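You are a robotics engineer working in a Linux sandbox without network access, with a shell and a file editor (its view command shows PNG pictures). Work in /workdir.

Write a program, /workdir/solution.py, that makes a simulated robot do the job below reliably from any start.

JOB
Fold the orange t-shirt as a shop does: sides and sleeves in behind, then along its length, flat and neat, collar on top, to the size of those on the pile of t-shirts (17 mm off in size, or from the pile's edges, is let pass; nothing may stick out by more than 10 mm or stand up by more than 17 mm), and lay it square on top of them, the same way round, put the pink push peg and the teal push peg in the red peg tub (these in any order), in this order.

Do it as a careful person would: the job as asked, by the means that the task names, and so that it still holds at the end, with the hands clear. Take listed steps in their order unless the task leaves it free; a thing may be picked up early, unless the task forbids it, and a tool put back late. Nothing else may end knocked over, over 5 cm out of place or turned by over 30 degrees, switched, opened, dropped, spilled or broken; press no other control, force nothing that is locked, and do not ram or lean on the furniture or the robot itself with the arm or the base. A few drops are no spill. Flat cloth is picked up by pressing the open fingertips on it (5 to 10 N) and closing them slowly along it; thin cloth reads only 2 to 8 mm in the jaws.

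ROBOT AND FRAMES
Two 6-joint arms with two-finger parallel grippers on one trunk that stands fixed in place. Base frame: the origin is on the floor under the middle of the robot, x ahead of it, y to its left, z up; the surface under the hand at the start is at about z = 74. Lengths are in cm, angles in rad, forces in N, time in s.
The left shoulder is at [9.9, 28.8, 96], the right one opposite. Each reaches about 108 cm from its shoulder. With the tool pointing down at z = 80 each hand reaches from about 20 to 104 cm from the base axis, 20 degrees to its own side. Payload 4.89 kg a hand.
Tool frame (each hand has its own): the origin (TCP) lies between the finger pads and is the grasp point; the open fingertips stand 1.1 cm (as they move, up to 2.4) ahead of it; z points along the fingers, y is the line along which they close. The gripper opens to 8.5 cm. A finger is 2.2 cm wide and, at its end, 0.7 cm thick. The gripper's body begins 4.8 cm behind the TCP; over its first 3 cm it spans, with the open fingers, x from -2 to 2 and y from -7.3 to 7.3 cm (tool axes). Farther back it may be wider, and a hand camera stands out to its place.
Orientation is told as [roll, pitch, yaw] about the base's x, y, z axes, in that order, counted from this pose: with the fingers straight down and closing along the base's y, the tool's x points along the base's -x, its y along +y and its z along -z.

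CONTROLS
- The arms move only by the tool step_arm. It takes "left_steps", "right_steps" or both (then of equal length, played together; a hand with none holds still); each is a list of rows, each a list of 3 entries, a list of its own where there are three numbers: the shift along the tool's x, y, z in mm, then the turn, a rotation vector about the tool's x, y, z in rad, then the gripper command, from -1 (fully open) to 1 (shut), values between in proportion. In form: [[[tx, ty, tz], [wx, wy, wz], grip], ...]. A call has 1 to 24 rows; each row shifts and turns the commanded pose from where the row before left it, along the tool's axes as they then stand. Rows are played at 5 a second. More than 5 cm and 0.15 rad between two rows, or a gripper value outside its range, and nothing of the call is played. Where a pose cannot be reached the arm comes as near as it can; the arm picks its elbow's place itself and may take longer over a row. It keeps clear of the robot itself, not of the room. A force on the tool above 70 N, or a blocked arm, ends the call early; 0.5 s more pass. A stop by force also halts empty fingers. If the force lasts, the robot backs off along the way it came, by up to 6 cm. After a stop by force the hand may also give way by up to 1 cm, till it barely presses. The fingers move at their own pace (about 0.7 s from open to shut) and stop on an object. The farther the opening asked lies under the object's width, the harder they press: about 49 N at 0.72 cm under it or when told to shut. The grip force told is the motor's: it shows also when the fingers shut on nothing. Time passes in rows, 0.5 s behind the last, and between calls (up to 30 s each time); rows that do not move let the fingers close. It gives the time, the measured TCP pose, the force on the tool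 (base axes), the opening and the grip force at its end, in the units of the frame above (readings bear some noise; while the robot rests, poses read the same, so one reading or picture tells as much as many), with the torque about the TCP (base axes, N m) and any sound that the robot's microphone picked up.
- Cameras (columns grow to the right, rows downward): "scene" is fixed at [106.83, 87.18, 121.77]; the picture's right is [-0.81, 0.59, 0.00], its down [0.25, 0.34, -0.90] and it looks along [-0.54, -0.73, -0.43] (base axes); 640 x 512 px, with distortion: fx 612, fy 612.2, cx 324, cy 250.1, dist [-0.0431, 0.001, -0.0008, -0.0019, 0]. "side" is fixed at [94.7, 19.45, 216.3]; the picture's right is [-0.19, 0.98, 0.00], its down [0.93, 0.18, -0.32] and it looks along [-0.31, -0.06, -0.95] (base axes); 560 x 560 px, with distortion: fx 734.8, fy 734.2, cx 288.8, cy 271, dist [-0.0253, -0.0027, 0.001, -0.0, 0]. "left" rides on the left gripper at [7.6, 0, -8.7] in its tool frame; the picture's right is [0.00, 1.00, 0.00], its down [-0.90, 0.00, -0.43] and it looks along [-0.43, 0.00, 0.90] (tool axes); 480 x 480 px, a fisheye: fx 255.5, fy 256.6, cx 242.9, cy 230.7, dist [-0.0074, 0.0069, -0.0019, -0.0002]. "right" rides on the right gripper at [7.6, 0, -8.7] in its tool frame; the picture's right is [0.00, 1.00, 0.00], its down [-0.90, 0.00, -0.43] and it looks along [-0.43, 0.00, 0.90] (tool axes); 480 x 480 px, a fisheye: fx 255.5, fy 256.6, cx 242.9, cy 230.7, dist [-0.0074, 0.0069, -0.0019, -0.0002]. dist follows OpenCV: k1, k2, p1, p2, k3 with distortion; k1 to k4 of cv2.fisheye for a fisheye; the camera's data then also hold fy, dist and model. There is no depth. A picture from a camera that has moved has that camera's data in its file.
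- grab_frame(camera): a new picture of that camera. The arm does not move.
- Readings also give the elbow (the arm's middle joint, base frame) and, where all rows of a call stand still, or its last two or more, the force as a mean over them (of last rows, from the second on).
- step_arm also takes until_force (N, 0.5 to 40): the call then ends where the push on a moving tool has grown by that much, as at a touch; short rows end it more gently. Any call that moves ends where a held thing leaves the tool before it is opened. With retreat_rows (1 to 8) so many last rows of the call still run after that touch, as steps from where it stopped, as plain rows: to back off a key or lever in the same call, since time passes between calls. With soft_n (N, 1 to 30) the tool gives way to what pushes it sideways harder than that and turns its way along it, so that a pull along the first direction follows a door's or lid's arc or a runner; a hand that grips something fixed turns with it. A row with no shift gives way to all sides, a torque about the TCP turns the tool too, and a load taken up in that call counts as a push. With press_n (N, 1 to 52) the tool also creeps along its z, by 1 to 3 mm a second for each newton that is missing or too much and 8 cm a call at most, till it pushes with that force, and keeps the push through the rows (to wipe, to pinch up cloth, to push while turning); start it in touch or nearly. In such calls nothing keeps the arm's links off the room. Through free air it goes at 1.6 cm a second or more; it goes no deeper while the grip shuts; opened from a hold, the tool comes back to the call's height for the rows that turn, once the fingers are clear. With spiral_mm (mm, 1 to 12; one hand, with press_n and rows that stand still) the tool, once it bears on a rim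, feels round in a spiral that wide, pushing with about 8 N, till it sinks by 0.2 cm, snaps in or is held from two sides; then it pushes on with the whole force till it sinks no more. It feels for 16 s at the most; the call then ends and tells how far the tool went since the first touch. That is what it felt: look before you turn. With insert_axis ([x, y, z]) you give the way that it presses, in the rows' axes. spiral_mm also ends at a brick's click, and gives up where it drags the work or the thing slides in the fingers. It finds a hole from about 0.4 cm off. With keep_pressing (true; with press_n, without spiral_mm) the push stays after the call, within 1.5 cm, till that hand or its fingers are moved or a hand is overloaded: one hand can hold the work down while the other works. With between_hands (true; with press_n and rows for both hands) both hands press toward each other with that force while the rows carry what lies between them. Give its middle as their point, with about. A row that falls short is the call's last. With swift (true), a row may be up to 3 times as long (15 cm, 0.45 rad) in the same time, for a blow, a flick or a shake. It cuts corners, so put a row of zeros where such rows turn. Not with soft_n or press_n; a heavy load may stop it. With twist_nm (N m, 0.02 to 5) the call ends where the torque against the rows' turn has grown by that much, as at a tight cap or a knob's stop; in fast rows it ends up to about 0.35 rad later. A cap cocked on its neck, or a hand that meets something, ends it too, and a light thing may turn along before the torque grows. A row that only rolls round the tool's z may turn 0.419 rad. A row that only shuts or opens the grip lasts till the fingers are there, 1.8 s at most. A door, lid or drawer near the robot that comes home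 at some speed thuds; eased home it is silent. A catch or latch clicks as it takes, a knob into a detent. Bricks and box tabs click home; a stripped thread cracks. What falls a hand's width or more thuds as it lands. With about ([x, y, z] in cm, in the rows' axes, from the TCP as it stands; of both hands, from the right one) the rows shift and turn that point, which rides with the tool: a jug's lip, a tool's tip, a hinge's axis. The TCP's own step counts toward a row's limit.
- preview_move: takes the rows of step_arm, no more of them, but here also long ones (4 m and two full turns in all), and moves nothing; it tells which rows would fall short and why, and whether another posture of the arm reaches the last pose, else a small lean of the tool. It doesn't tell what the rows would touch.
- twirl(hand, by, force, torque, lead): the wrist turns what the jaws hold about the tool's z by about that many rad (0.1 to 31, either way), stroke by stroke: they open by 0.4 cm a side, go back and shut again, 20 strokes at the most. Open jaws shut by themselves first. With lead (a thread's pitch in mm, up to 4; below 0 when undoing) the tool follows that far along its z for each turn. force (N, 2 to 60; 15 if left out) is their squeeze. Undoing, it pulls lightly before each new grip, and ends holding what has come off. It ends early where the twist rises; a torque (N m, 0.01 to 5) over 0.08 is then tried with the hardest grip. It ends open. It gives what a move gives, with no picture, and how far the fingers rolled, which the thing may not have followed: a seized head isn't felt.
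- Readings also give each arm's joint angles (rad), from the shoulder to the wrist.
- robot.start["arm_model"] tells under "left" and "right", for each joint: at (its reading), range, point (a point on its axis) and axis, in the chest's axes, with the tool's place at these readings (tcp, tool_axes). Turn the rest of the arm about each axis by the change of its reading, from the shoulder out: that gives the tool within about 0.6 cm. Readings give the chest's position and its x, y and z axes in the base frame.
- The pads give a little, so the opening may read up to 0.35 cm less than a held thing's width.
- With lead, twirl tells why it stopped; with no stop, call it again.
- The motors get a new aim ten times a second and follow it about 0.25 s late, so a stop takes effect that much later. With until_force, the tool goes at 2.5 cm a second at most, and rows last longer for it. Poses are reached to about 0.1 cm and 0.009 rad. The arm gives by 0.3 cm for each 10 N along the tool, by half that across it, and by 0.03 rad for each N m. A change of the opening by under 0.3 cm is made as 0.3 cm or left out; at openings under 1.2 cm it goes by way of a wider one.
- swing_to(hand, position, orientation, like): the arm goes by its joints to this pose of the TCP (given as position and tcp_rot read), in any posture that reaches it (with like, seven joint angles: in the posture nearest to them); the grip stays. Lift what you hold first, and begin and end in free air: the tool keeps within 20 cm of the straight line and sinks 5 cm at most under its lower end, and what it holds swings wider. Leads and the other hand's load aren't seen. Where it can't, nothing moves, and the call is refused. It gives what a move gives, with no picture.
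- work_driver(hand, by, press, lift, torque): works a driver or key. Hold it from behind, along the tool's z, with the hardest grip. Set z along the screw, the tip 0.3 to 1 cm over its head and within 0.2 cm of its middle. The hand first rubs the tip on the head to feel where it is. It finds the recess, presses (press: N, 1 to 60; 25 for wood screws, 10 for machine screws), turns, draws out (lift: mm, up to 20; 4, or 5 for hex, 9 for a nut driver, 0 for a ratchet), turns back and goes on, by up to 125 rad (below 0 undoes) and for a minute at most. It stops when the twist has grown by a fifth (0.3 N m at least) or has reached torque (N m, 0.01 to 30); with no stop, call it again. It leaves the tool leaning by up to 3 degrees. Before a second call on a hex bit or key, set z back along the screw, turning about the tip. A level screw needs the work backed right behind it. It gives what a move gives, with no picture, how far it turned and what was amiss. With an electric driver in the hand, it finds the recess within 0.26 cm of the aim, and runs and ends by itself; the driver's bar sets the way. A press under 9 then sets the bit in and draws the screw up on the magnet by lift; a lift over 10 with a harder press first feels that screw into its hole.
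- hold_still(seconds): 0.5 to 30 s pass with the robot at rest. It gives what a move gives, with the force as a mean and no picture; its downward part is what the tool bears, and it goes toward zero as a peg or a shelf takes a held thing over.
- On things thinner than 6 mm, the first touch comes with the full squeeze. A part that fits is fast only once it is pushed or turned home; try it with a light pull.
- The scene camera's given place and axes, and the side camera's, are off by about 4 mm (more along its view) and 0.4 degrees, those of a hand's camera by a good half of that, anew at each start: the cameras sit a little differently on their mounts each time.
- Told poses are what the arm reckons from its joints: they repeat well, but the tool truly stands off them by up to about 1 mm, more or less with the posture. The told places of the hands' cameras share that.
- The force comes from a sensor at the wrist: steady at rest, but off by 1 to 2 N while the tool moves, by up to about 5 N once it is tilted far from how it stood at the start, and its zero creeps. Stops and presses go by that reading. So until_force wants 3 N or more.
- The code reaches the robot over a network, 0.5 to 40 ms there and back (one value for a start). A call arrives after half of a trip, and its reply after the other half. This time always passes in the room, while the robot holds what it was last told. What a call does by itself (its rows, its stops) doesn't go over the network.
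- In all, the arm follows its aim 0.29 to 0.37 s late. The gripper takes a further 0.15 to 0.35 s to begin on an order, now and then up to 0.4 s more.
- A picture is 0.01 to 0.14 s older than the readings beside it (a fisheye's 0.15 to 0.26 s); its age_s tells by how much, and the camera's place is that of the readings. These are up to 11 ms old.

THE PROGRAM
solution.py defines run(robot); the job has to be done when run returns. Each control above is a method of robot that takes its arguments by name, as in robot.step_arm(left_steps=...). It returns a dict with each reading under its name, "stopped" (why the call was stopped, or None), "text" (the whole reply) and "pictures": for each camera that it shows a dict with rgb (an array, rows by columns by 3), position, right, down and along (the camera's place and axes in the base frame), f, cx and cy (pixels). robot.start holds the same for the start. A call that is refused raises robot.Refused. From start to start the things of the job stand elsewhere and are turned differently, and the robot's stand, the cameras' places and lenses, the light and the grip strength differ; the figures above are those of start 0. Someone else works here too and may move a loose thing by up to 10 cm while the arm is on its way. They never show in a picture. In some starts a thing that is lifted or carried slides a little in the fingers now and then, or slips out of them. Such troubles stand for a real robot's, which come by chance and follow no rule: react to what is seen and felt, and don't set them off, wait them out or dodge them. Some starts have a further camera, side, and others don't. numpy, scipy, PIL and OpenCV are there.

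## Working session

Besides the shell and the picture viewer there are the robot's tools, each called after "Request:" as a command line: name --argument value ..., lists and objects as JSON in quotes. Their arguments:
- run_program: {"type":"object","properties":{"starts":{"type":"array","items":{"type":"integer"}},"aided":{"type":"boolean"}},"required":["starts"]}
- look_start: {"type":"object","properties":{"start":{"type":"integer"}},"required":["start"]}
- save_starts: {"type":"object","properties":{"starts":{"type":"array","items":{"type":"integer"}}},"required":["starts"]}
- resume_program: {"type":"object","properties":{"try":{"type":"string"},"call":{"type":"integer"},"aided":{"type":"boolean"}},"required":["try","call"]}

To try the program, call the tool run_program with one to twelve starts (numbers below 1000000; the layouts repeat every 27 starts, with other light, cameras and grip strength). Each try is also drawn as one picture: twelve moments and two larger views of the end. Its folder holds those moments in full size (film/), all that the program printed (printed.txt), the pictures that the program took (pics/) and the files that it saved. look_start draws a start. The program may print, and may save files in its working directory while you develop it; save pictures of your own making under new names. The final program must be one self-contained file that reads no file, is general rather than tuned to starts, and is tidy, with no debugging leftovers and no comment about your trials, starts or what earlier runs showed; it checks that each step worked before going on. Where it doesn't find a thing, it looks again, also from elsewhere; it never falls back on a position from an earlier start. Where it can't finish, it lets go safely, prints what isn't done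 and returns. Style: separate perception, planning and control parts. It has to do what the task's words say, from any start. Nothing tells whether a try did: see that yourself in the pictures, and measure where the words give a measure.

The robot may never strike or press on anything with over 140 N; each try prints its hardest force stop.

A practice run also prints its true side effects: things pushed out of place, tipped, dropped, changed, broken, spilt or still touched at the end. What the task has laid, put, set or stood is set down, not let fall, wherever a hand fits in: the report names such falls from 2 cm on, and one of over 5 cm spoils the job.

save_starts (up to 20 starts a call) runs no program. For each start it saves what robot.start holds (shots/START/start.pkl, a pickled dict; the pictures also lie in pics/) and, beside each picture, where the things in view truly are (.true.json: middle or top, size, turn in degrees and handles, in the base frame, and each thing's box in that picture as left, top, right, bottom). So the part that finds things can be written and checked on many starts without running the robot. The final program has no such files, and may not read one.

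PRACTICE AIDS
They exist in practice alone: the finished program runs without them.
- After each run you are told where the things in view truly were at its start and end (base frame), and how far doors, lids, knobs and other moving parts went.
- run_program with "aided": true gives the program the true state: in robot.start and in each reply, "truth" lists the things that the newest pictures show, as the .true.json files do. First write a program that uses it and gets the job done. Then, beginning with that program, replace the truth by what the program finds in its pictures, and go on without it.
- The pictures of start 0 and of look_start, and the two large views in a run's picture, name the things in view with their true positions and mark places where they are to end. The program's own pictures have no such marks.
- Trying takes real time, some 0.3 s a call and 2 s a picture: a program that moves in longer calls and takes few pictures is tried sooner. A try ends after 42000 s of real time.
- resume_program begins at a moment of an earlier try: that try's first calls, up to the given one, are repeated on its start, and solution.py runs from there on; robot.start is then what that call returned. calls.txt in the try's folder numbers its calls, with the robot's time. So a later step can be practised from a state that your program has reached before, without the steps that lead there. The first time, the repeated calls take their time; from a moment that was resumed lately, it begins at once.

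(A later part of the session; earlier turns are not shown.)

```bash
cd /workdir && cat src/d_fold.py src/e_plan.py dev/plan1.py
```

```text
# ================================================================ planning: the folds

SHOULDER_GRIP, HEM_GRIP = 40.6, 2.0
ON_TABLE = 40.0      # length of the turned shirt that stays on the table; the collar end hangs over the edge

# grip is where the hands take the cloth and slide is how they move as they close; the rest are lists of poses.
Fold = namedtuple("Fold", "grip slide lift lay release")
Flip = namedtuple("Flip", "collar_hand side target")


def workable(boxes, make, *arguments):
    """The moves of a fold, or None if the arms cannot play them."""
    try:
        fold = make(*arguments)
        path = interpolate(displaced(fold.grip, 11 * UP), [fold.grip, *fold.lift, *fold.lay, *fold.release])
    except Trouble as e:
        WHY.append(make.__name__+str(e))
        return None
    f=fault(path, boxes, 1.0)
    if f: WHY.append(make.__name__+f)
    return None if f else fold
WHY=[]


def letting_go(poses, width, way, track):
    """Opens the jaws where they are and takes them off the cloth along a track of (way, height)."""
    opened = {hand: pose.opened(width) for hand, pose in poses.items()}
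    return [displaced(opened, along * way + height * UP) for along, height in [(0, 0.05), (0.05, 0.1), (0.1, 0.15), *track]]


def flip_moves(shirt, flip):
    """Lifts the shirt by one fold line, turns it round and lays it on its face with that side on top."""
    k = PAR['A']; line_v, jaws, roll, bulge, drag = k.get('a', 9.9), k.get('jaws', 3.2), k.get('roll', 0.4), k.get('bulge', 0.5), k.get('drag', 1.5)
    collar_hand, side, target = flip
    spin = SIDE[collar_hand]
    middle, (tip_u, tip_v) = (SHOULDER_GRIP + HEM_GRIP) / 2, HALF_SHIRT[3]
    first, last = shirt.yaw, wrap(target.yaw - np.pi) + spin * np.pi

    def both(pivot, yaw, z, trail=0.0, width=0.0, splay=0.0):
        line = Frame(pivot, yaw)
        tilt = side * trail * line.v
        return fitted({collar_hand: Pose(line.at(SHOULDER_GRIP - tip_u, 0, z), yaw - spin * np.pi, tilt - splay * line.u, width),
                       OTHER[collar_hand]: Pose(line.at(HEM_GRIP - tip_u, 0, z), yaw, tilt, width)}, width > 0)

    length = tip_v + line_v - jaws / 2
    lift = [both(shirt.at(tip_u - back, side * (line_v - inward)), first, z) for back, inward, z in ((0, 2, 7), (1, 8, 20))]
    hung, landing = shirt.at(middle - 3, side * (line_v - 12)), target.at(tip_u, side * (tip_v + drag + 1))
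    unturned = 0.25 * spin
    centre = landing - (tip_u - middle) * heading(last - unturned)
    for t in np.linspace(0, 1, 9):
        yaw = first + (last - unturned - first) * t
        pivot = hung + (centre - hung) * t ** 2 - (4 * np.sin(np.pi * t), 0, 0) + (tip_u - middle) * heading(yaw)
        lift.append(both(pivot, yaw, length + 2, splay=0.3 * t))
    lay = []
    for t in (0, 0.12, 0.25, 0.42, 0.6, 0.8, 0.92, 1):
        lead = bulge * np.sin(np.pi * t) ** 0.7
        across = tip_v - length * t - lead + drag * (1 - t) + 0.4 * t
        lay.append(both(target.at(tip_u, side * across), last - unturned * max(0, 0.8 - t / 0.3),
                        length * (1 - t) + lead / 2 + 1.3 * t, roll * t ** 2, splay=0.3 * (1 - t / 2)))
    grip = both(shirt.at(tip_u, side * line_v), first, 0.6, 0, jaws)
    return Fold(grip, UPRIGHT, lift, lay, letting_go(lay[-1], 2.2, -side * target.v, [(1.6, 2.5), (2, 8)]))


def flap_moves(shirt, hem_hand):
    """Takes the open side by its hem corner and its cuff and turns it over onto the back."""
    k = PAR['B']; jaws, inset, roll, over, along = k.get('jaws', 2.6), k.get('inset', 0.0), k.get('roll', 0.5), k.get('over', 0.0), k.get('along', 0)
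    peak, end, track, wide = k.get('peak', 0.9), k.get('end', 1.3), k.get('track', [(4.5, 1.2), (5.5, 4), (5.5, 8)]), k.get('wide', 2.6)
    frame, side = shirt.frame, shirt.side
    margin, taken = (inset + 0.6, 0) if along else (inset + 0.7 + jaws / 2, jaws / 2)
    skew = wrap(shirt.cuff.yaw - frame.yaw, np.pi)
    cuff_u, cuff_v = frame.local(shirt.cuff.at(side * k.get('up', 2.0), -margin))
    holds = {hem_hand: (2.2, shirt.hem - margin, 0.0), OTHER[hem_hand]: (cuff_u, side * cuff_v, skew)}
    yaw = wrap(frame.yaw - np.pi) + along * side * np.pi / 2

    def both(out, up, z, trail, width=0.0):
        poses = {}
        for hand, (u, v, turn) in holds.items():
            radius = v - taken - FOLD
            across = FOLD - over * (1 - out) / 2 + out * radius + (taken if width else 0)
            poses[hand] = Pose(frame.at(u, side * across, up * radius + z), yaw + turn * out, side * trail * roll * frame.v, width)
        return fitted(poses, width > 0)

    lift = [both(0.85, 0.45 * peak, 0.3, 0.1), both(0.45, 0.85 * peak, 0.5, 0.3), both(0, peak, 0.8, 0.6)]
    high = k.get('high', 0)
    lay = [both(-0.45, 0.75 * peak, 1.0, 1), both(-0.8, max(high, 0.35 * peak), 1.1, 1), both(-np.sqrt(1 - high ** 2), high, end, 1)]
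    return Fold(both(1, 0, 0.6, 0, jaws), -side * taken * frame.v, lift, lay, letting_go(lay[-1], wide, -side * frame.v, track))


def abreast(frame, u, z, spread, pitch=0.0, width=0.0, leans=(0.28, 0.28), skew=0.0):
    """Both hands side by side across a frame that points away from the robot, cameras outward.
    They pitch with the fingers toward u, and lean with the fingers toward each other."""
    poses = {}
    for (hand, side), lean in zip(SIDE.items(), leans):
        yaw = frame.yaw - side * np.pi / 2
        axes = turned(frame.v, -pitch) @ turned(frame.u, -side * lean) @ Pose(None, yaw, UPRIGHT, width).axes()
        poses[hand] = Pose.from_axes(frame.at(u + skew * side * spread, side * spread, z), axes, width, yaw)
    return fitted(poses, width > 0 and pitch == 0)


def halving_moves(strip):
    """Takes the hem and lays it on the collar end."""
    k = PAR['C']; jaws, inset, pitch, peak = k.get('jaws', 2.6), k.get('inset', 0.0), k.get('pitch', 0.65), k.get('peak', 0.85)
    hem_end, track, end = k.get('hem', 41.4), k.get('track', [(3.5, 1.2), (4.5, 4), (4.5, 8)]), k.get('end', 1.9)
    away = Frame(strip.frame.o, wrap(strip.frame.yaw - np.pi))
    spread, margin = min(strip.width(1), 2 * FOLD) / 2 - k.get('side', 1.7), inset + 0.7 + jaws / 2
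    crease = hem_end / 2
    radius = crease - margin - jaws / 2
    arc = [abreast(away, radius * np.cos(t) - crease, radius * np.sin(t) * (1 - (1 - peak) * abs(np.sin(t)) ** 0.5) + end * t / np.pi,
                   spread, pitch * min(1, t / 2.4), skew=strip.end[1] * (1 - t / np.pi))
           for t in np.radians([18, 42, 66, 90, 114, 138, 160, 180])]
    grip = abreast(away, -margin, 1.3, spread, 0, jaws, skew=strip.end[1])
    return Fold(grip, -jaws / 2 * away.u, arc[:4], arc[4:], letting_go(arc[-1], k.get('wide', 2.6), -away.u, track))


def transfer_moves(packet, edge, pile):
    """Scoops up the packet's collar end at the table's edge, lets it hang and lays it front up on the pile."""
    k = PAR['T']; pitch, leans, drag, last = k.get('pitch', 0.74), k.get('leans', (0.1, 0.0)), k.get('drag', 3.5), k.get('last', 0.0)
    away = Frame(packet.frame.o, wrap(packet.frame.yaw - np.pi))
    depth = edge.local(away.o)[0] / (away.u @ edge.u)
    away, skew = away.moved(-depth), np.tan(away.yaw - edge.yaw)
    spread = np.clip(packet.width(depth), 16.5, 20) / 2 - k.get('side', 1.2)

    def scoop(u, z, width):
        """The pose with the lower fingertip at this place, counted from the table's edge."""
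        back = shortening(width)
        return abreast(away, u + back * np.sin(pitch) + width / 2 * np.cos(pitch), z - back * np.cos(pitch) + width / 2 * np.sin(pitch),
                       spread, pitch, width, leans, skew)

    low, bite = k.get('low', 3.0), k.get('bite', 0.0)
    approach = [scoop(-5.0, 0, WIDE), scoop(-4.6, -low, WIDE), scoop(-0.9, -low, WIDE)]
    close = [scoop(-0.6, -0.9, 6.5), scoop(-0.5, 0.5, 4.2), scoop(bite / 2 - 0.2, 0.7, 2.4), scoop(bite, 0.7, 1.2), *[scoop(bite, 0.7, 0.0)] * 3]
    length = depth - bite - 0.6
    top = Frame(pile.frame.o, pile.frame.yaw, TABLE + pile.top).moved(-11.2)
    lift = [abreast(away, depth - length * np.cos(t), 0.7 + length * np.sin(t), spread, pitch * (1 - t / 1.9), 0, leans) for t in (0.3, 0.7, 1.1, 1.5)]
    lift += [abreast(frame, u, z, spread, 0.15, 0, leans) for frame, u, z in ((away, depth, length + pile.top + 4), (top, -2.5, length + 4))]
    lay = [abreast(top, -2.5, length - drag + 0.5, spread, 0.1, 0, leans)]
    for t in np.radians([80, 62, 44, 26, 12]):
        lay.append(abreast(top, (length - drag) * np.cos(t) - 0.5, (length - drag) * np.sin(t) + 1.2 * np.cos(t), spread, last * np.cos(t), 0, leans))
    lay.append(abreast(top, length - k.get('short', 0.6), k.get('end', 1.3), spread, last, 0, leans))
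    release = letting_go(lay[-1], k.get('wide', 3.4), top.u, k.get('track', [(3.0, 1.2), (3.5, 4), (2.5, 9)]))
    return Transfer(approach, close, lift, lay, release)


Transfer = namedtuple("Transfer", "approach close lift lay release")


def plan_flap(shirt, boxes):
    hands = sorted(HANDS, key=lambda hand: distance(hand, shirt.frame.at(2, shirt.side * 10)))
    return workable(boxes, flap_moves, shirt, hands[0]) or workable(boxes, flap_moves, shirt, hands[1])


# ================================================================ planning: pile and pegs

Push = namedtuple("Push", "hand keys after swept")


def out_of_reach(pile):
    """By how much the pile is too far for the left hand to help lay the shirt on it."""
    return max(distance("left", pile.frame.at(8.5, 8.2)) - 99.5, distance("left", pile.frame.at(-13.5, 8.2)) - 98.0, 0.0)


def push_moves(pile, yaw, side, way, boxes):
    """Two open fingertips push on one side of the pile (0 to 3; 0 is the near one), turning it to this yaw."""
    ahead = Frame(pile.frame.o, wrap(yaw + side * np.pi / 2))
    for hand, lean in product(sorted(HANDS, key=lambda hand: distance(hand, ahead.o)), (0.45, 0.25, 0.0)):
        back = (pile.width if side % 2 else pile.length) / 2 + 1.1 * np.cos(lean) - 1.3 * np.sin(lean)
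        touch = Pose(ahead.at(-back, 0, 0.4 + 1.1 * np.sin(lean) - 1.3 * np.cos(lean)), ahead.yaw, lean * ahead.u, WIDE)
        plane = posture(hand, touch).plane
        over_pile = wrap(ahead.yaw + np.pi - plane)
        touch = touch._replace(yaw=plane + (over_pile if abs(over_pile) < 2.5 else wrap(ahead.yaw - plane)))
        start, end = touch.shifted(-2.8 * ahead.u), touch.shifted(way - 2.5 * ahead.u)
        poses = [start.shifted(12 * UP), start, touch, touch.shifted(way), end, end.shifted(12 * UP)]
        keys = [{hand: pose} for pose in poses]
        if (all(posture(hand, pose).stretch <= STRETCH for pose in poses)
                and not fault(interpolate({OTHER[hand]: resting(OTHER[hand]), **keys[0]}, keys[1:]), boxes, 1.0)):
            after = pile._replace(frame=Frame(ahead.o + way, yaw))
            trail = [pose.tip[:2] + corner @ [ahead.u[:2], ahead.v[:2]] for pose in (start, end) for corner in np.array([(-2, 6), (-2, -6)])]
            return Push(hand, keys, after, hull(np.vstack([pile.outline(), after.outline(), trail])))
    return None


def plan_push(pile, yaw, miss, edge, boxes):
    """The push that does most to bring miss(pile) to zero, or None if none helps."""
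    options, before = [], miss(pile)
    for side, slip in product(range(4), (-0.28, -0.14, 0, 0.14, 0.28)):
        for length in np.arange(1.5, 36):
            way = length * heading(yaw + side * np.pi / 2 + slip)
            after = pile._replace(frame=Frame(pile.frame.o + way, yaw))
            if miss(after) > before or edge.local(after.outline())[:, 0].min() < 1 or room(after.outline(), boxes) < 1.2:
                break
            options.append((miss(after) + 0.15 * length + 2 * abs(slip), side, way))
    for cost, side, way in sorted(options, key=lambda option: option[0]):
        if cost > before + 0.3:
            break
        push = push_moves(pile, yaw, side, way, boxes)
        if push:
            return push
    return None


def plan_fetch(pile, edge, boxes):
    """Up to three pushes that bring the pile into both hands' reach, or None."""
    pushes = []
    while out_of_reach(pile) > 0:
        push = len(pushes) < 3 and plan_push(pile, pile.frame.yaw, lambda box: out_of_reach(box), edge, boxes)
        if not push:
            return None
        pushes.append(push)
        pile = push.after
    return pushes


def peg_grip(hand, peg, boxes, width=4.4):
    """A pose that has the peg between its open fingers, or None."""
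    plane = bearing(peg.frame.o - shoulder(hand))
    yaw = plane + wrap(peg.frame.yaw - plane, np.pi)
    for along, turn, opening, lean in product((0, 2.2, -2.2), (0, -np.sign(yaw - plane) * np.pi), (width, 3.2), (0, 0.2, -0.2)):
        pose = Pose(peg.frame.at(along, 0, 0.35 + abs(lean)), yaw + turn, lean * peg.frame.v, opening)
        try:
            keys = [{hand: reachable(hand, pose.shifted(z * UP))} for z in (12, 0)]
        except Trouble:
            return None
        path = interpolate({OTHER[hand]: resting(OTHER[hand]), **keys[0]}, keys[1:], 2)
        if abs(pose.yaw - keys[1][hand].yaw) < 0.01 and np.linalg.norm(keys[1][hand].tilt) < 0.3 and not fault(path, boxes, 0.8):
            return keys[1][hand]
    return None


def free_spot(peg, hand, tub, edge, boxes, keep_out):
    """A clear place where this hand can lay a peg, if possible one from which it can be taken to the tub."""
    taker = min(HANDS, key=lambda other: distance(other, tub.frame.o))
    spots = [peg._replace(frame=edge.moved(u, v)) for u in np.arange(8, 50, 3) for v in np.arange(-66, 67, 3)]
    spots = [spot for spot in spots if 40 < distance(hand, spot.frame.o) < 88]
    spots.sort(key=lambda spot: np.linalg.norm(spot.frame.o - peg.frame.o) + 500 * (distance(taker, spot.frame.o) > 88))
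    for spot in spots:
        if (room(spot.outline(), boxes) > 6.5 and all(room(area, [spot]) > 4.5 for area in keep_out)
                and peg_grip(hand, spot, boxes)):
            return spot
    raise Trouble("there is no free place to lay a peg")


def tub_place(peg, tub, others):
    """Where a peg goes in the tub: lengthwise beside the middle, as far as may be from those in it."""
    places = [peg._replace(frame=tub.frame.moved(0, 0, turn).moved(0, v)) for turn in (0, np.pi / 2) for v in (1.9, -1.9)]
    return max(places, key=lambda place: min(room(place.outline(), others), 1.0))


# ================================================================ planning: the whole

def effort(hand, point):
    """Grows with the lean that a hand needs to get to a point."""
    return max(0.0, distance(hand, point) + 0.009 * (point[2] - TABLE) ** 2 - 90) ** 2


def packet_box(frame):
    """The room that the packet takes, from the frame of the turned shirt."""
    return Box(frame.moved(33), 25, 20, 4)


def flip_options(shirt, edge, things):
    """Places to lay the shirt on its face, collar toward the robot, and which hand takes which end; easiest first."""
    options = []
    for collar_hand, side, y in product(HANDS, (1, -1), shirt.o[1] + np.arange(-21, 22, 1.5)):
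        hem_hand, target = OTHER[collar_hand], edge.moved(ON_TABLE, y, np.pi)
        outline = target.world(half_folded(side))
        cost = (effort(collar_hand, shirt.at(SHOULDER_GRIP, side * FOLD)) + 0.05 * (y - 5) ** 2
                + effort(hem_hand, target.at(HEM_GRIP, -side * (FOLD + 2)))
                + 0.5 * effort(hem_hand, target.at(HEM_GRIP, side * 17, 25))
                + 1.5 * (effort("left", target.at(2.3, -7)) + effort("right", target.at(2.3, 7))))
        free = room(outline, [things["tub"], things["pile"]])
        cost += 8 * max(0, 5 - free) ** 2 + sum(25 for name in PEGS if room(outline, [things[name]]) < PEG_ROOM)
        if free > 1.5:
            options.append((cost, Flip(collar_hand, side, target)))
    return [flip for _, flip in sorted(options, key=lambda option: option[0])]

PEG_ROOM = 2.5


def plan_flip(shirt, edge, things):
    """The easiest way to turn the shirt over after which all the other steps can be done too."""
    boxes, fetches = [things["tub"], things["pile"]], {}
    for n, flip in enumerate(flip_options(shirt, edge, things)):
        target, side = flip.target, flip.side
        inner, outer = HALF_SHIRT[2:4] * (1, side)
        lying = HalfFolded(target, side, 15.7, target.moved(*(inner + outer) / 2, bearing(side * (outer - inner))))
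        if not (workable(boxes, flip_moves, shirt, flip) and plan_flap(lying, boxes)
                and workable(boxes, halving_moves, Strip(target, np.poly1d([0.0, 0.0]), np.poly1d([2 * FOLD])))):
            continue
        if target.o[1] not in fetches:
            fetches[target.o[1]] = plan_fetch(things["pile"], edge, [things["tub"], packet_box(target)])
        if fetches[target.o[1]] is not None:
            log('option', n, WHY[:3])
            return flip
        WHY.append('fetch')
    raise Trouble("there is no room within reach to turn the shirt over"+str(WHY[:30]))
import sys,glob,time,json,collections; sys.path.insert(0,'/workdir/dev')
import map as M; from layouts import layout; from reach1 import EDGE,pile_of
exec(''.join(open('/workdir/src/'+f+'.py').read() for f in ('a_base','b_see','c_arm','d_fold','e_plan')))
PAR=collections.defaultdict(dict); log=lambda *a:None
np.set_printoptions(precision=1,suppress=True)
def world(i):
    L=layout(i); c,y,_=pile_of(i)
    if i==14: c=[79.7,-42]
    T={'pile':Box(Frame(c,np.radians(y)),22.9,18.9,6.2)}
    for n,m in (('tub','red peg tub'),('pink peg','pink push peg'),('teal peg','teal push peg')):
        t=L.get(m) or {14:dict(centre=(80,45),yaw=-90),16:dict(centre=(80,45),yaw=-120)}[i]; k=KINDS[n]; T[n]=Box(Frame(t['centre'],wrap(np.radians(t['yaw']),np.pi)),k.length,k.width,k.top)
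    c=np.array(L['orange t-shirt']['own_corners']); return Frame((c[0]+c[1])/2,bearing(c[0]-c[1])-np.pi/2),Frame((EDGE[i],0),0),T
if __name__=='__main__':
  ims=[]
  for i in list(map(int,sys.argv[1:])) or range(27):
    F,E,T=world(i); WHY.clear(); t0=time.time()
    try: fl=plan_flip(F,E,T)
    except Trouble as x: print(i,collections.Counter(WHY)); continue
    ex={'plan':fl.target.world(half_folded(fl.side))}; P=plan_fetch(T['pile'],E,[T['tub'],packet_box(fl.target)]); pile=P[-1].after if P else T['pile']
    ex['plan2']=pile.outline()
    tr=transfer_moves(Strip(fl.target.moved(21.3),np.poly1d([0,0.]),np.poly1d([18.6])),E,pile); keys=[*tr.approach,*tr.close,*tr.lift,*tr.lay,*tr.release]
    path=interpolate(displaced(keys[0],10*UP),keys)
    print(i,len(WHY),fl.collar_hand,fl.side,'y %.0f'%fl.target.o[1],'pegs',[n[0] for n in PEGS if room(ex['plan'],[T[n]])<PEG_ROOM],[(p.hand[0],np.round(np.linalg.norm(p.keys[0][p.hand].tilt),2).item(),(p.keys[3][p.hand].tip-p.keys[2][p.hand].tip)[:2]) for p in P],
      'T',fault(path,[T['tub'],pile],.5),'tilt',tr.lay[-1]['left'].tilt[:2]*10,tr.release[3]['left'].tilt[:2]*10,'knuckle z %.1f'%min(posture(h,q[h]).links[3][1][2] for q in path for h in HANDS),'%.1fs'%(time.time()-t0))
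    ims.append(M.draw(i,ex))
  M.sheet(ims)
```

```bash
cd /workdir && cat src/b_see.py
```

```text
# ================================================================ perception

# Hue from and to (degrees), least saturation and least brightness, with the table's colour taken as white.
COLOURS = {"orange": (9, 34, 0.36, 0.4), "red": (-13, 9, 0.45, 0.2), "pink": (-75, -14, 0.14, 0.4),
           "teal": (160, 205, 0.35, 0.25), "blue": (207, 250, 0.4, 0.25)}


def pixel_rays(camera):
    """The direction in which each pixel of a fisheye looks, in the base frame."""
    rows, columns = np.indices(camera["rgb"].shape[:2])
    x, y = (columns - camera["cx"]) / camera["f"], (rows - camera["cy"]) / camera["fy"]
    radius = angle = np.maximum(np.hypot(x, y), 1e-9)
    for _ in range(3):
        angle = radius / np.polyval([*camera["dist"][::-1], 1], angle ** 2)
    local = np.dstack([x * np.sin(angle) / radius, y * np.sin(angle) / radius, np.cos(angle)])
    return local @ np.array([camera["right"], camera["down"], camera["along"]])


def grown(mask, pixels):
    return cv2.dilate(mask.astype(np.uint8), np.ones((2 * pixels + 1, 2 * pixels + 1), np.uint8)) > 0


class Picture:
    """A picture of a hand's camera, sorted by colour."""

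    def __init__(self, camera):
        self.place = np.array(camera["position"], float)
        rays = pixel_rays(camera)
        self.slopes = rays[..., :2] / np.maximum(-rays[..., 2:], 1e-3)
        self.x, self.y = np.moveaxis(self.ground(Ellipsis, 0), -1, 0)
        self.near = (30 < self.x) & (self.x < 115) & (abs(self.y) < 74)
        rgb = cv2.GaussianBlur(np.asarray(camera["rgb"], np.float32), (0, 0), 0.6)
        pale = self.near & (rgb.min(2) > 0.55 * rgb.max(2)) & (rgb.min(2) > 70)
        white = np.median(rgb[pale], 0) if pale.any() else np.float32([255, 255, 255])
        hue, self.saturation, self.value = cv2.split(cv2.cvtColor(rgb / white, cv2.COLOR_RGB2HSV))
        self.hue = (hue + 90) % 360 - 90
        self.table = (self.saturation < 0.3) & (self.value > 0.45)
        self.dark = self.value < 0.3

    def ground(self, pixels, height):
        """Where the rays of these pixels meet the level that lies this high over the table."""
        return self.place[:2] + self.slopes[pixels] * (self.place[2] - TABLE - height)

    def mask(self, colour):
        first, last, saturation, value = COLOURS[colour]
        return self.near & (first < self.hue) & (self.hue <= last) & (self.saturation > saturation) & (self.value > value)

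    def blobs(self, mask, least=40):
        """The border pixels (rows, columns) of each patch of a mask, the largest first."""
        borders = cv2.findContours(mask.astype(np.uint8), cv2.RETR_EXTERNAL, cv2.CHAIN_APPROX_NONE)[0]
        borders = sorted((border for border in borders if cv2.contourArea(border) > least), key=cv2.contourArea, reverse=True)
        return [(border[:, 0, 1], border[:, 0, 0]) for border in borders]


def table_edge(pictures):
    """Points of the table's near edge, as a frame on it that points across the table."""
    points = []
    for picture in pictures:
        beyond = grown(~picture.table & ~grown(picture.table | picture.dark, 1), 3)
        for pixels in picture.blobs(picture.table & picture.near, 5000):
            points.append(picture.ground(pixels, 0)[beyond[pixels]])
    x, y = np.vstack([*points, np.empty((0, 2))]).T
    cells = np.round(y / 2)
    nearest = np.array([(2 * cell, x[cells == cell].min()) for cell in np.unique(cells)]).reshape(-1, 2)
    support = [abs(nearest[:, 1] - value) < 1.2 for value in nearest[:, 1]]
    along = nearest[max(support, key=np.sum, default=[])]
    if len(along) < 18:
        raise Trouble("the table's edge is not seen")
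    slope = theilslopes(along[:, 1], along[:, 0])[0]
    return Frame((np.median(along[:, 1] - slope * along[:, 0]), 0), -np.arctan(slope))


def find_box(pictures, kind, tolerance):
    """The patch of a kind's colour whose footprint has the kind's size, as a box; None if there is none."""
    found = []
    for picture in pictures:
        mask = cv2.morphologyEx(picture.mask(kind.colour).astype(np.uint8), cv2.MORPH_CLOSE, np.ones((5, 5), np.uint8))
        for pixels in picture.blobs(mask):
            area, footprint = cv2.intersectConvexConvex(*(hull(picture.ground(pixels, z)) for z in (kind.low, kind.high)))
            if area < 0.5 * kind.length * kind.width:
                continue
            centre, (length, width), degrees = cv2.minAreaRect(footprint)
            if width > length:
                length, width, degrees = width, length, degrees + 90
            error = max(abs(length - kind.length), abs(width - kind.width))
            if error < tolerance:
                found.append((error, Box(Frame(centre, wrap(np.radians(degrees), np.pi)), kind.length, kind.width, kind.top)))
    return min(found, key=lambda pair: pair[0])[1] if found else None


def cloth_outline(pictures, edge, height, everywhere=False):
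    """Points where the shirt borders on the bare table, or with everywhere on anything but the robot."""
    points = [np.empty((0, 2))]
    for picture in pictures:
        on_table = edge.local(picture.ground(Ellipsis, 0))[..., 0] > 0.4
        beside = ~grown(picture.dark & (picture.saturation < 0.5), 2) if everywhere else grown(picture.table, 2)
        for pixels in picture.blobs(picture.mask("orange") & on_table, 600):
            points.append(picture.ground(pixels, height)[(beside & ~grown(~on_table, 2))[pixels]])
    return np.vstack(points)


def align(points, outline, guess):
    """The frame near a guess in which the outline fits the points, and the share of it that is then met."""
    if len(points) < 100:
        return guess, 0.0
    model = along_outline(outline, 0.05)
    tree, sample = cKDTree(model), points[::max(1, len(points) // 500)]
    middle = model.mean(0)

    def frame(change):
        return guess.moved(*(middle + change[:2]), change[2] / 20).moved(*-middle)

    change = np.zeros(3)
    for scale in (3.0, 0.4):
        change = least_squares(lambda c: tree.query(frame(c).local(sample))[0], change,
                               loss="cauchy", f_scale=scale, diff_step=None, xtol=1e-3, ftol=1e-4).x
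    met = cKDTree(frame(change).local(points)).query(model[::10])[0] < 0.8
    return frame(change), float(met.mean())


def find_shirt(points):
    """The frame of the shirt as it lies spread out."""
    if len(points) >= 100:
        centre = (points.min(0) + points.max(0)) / 2
        frame, met = max((align(points, SHIRT, Frame(centre, yaw).moved(-22.5)) for yaw in (-0.5, 0, 0.5)), key=lambda fit: fit[1])
        if met > 0.6:
            return frame
    raise Trouble("the shirt is not seen lying flat with its collar away")


def straight_edge(points, frame, span, offset, play=3.0):
    """The edge that runs along a frame's u within the span, near v = offset, as a line v(u)."""
    u, v = frame.local(points).T
    near = (span[0] < u) & (u < span[1]) & (abs(v - offset) < play)
    cells = np.floor(2 * u[near])
    seen = np.unique(cells)
    if len(seen) < span[1] - span[0]:
        raise Trouble("an edge of the shirt is not where it should be")
    places, middles = (seen + 0.5) / 2, np.array([np.median(v[near][cells == cell]) for cell in seen])
    slope = theilslopes(middles, places)[0]
    return np.poly1d([slope, np.median(middles - slope * places)])


def on_line(frame, line):
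    return frame.moved(0, line(0), np.arctan(line[1]))


def end_edge(points, frame):
    """The edge across the frame's origin, as a line u(v)."""
    return -straight_edge(points, frame.moved(0, 0, np.pi / 2), (-7.5, 7.5), 0)


# The open side's distance from the middle line at the hem, and a frame on the cuff whose v points out of the cloth.
HalfFolded = namedtuple("HalfFolded", "frame side hem cuff")
# A frame in the middle of one end, that end as a line u(v), and the width as a line w(u).
Strip = namedtuple("Strip", "frame end width")


def measure_half_folded(points, guess, side):
    frame, met = align(points, half_folded(side), guess)
    if met < 0.4:
        raise Trouble("the shirt did not come down flat")
    frame = on_line(frame, straight_edge(points, frame, (2, 36), -side * FOLD)).moved(0, side * FOLD)
    frame = frame.moved(end_edge(points, frame)(0))
    hem = side * straight_edge(points, frame, (0.8, 6), side * 15, 3.5)(2.2)
    inner, outer = HALF_SHIRT[2:4] * (1, side)
    cuff = frame.moved(*(inner + outer) / 2, bearing(side * (outer - inner)))
    return HalfFolded(frame, side, hem, on_line(cuff, straight_edge(points, cuff, (-3.5, 3.5), 0)))


def measure_strip(points, guess, length):
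    left, right = (straight_edge(points, guess, (2, length), side * FOLD) for side in (1, -1))
    frame = on_line(guess, (left + right) / 2)
    end = end_edge(points, frame)
    return Strip(frame.moved(end(0)), end - end(0), left - right)
```

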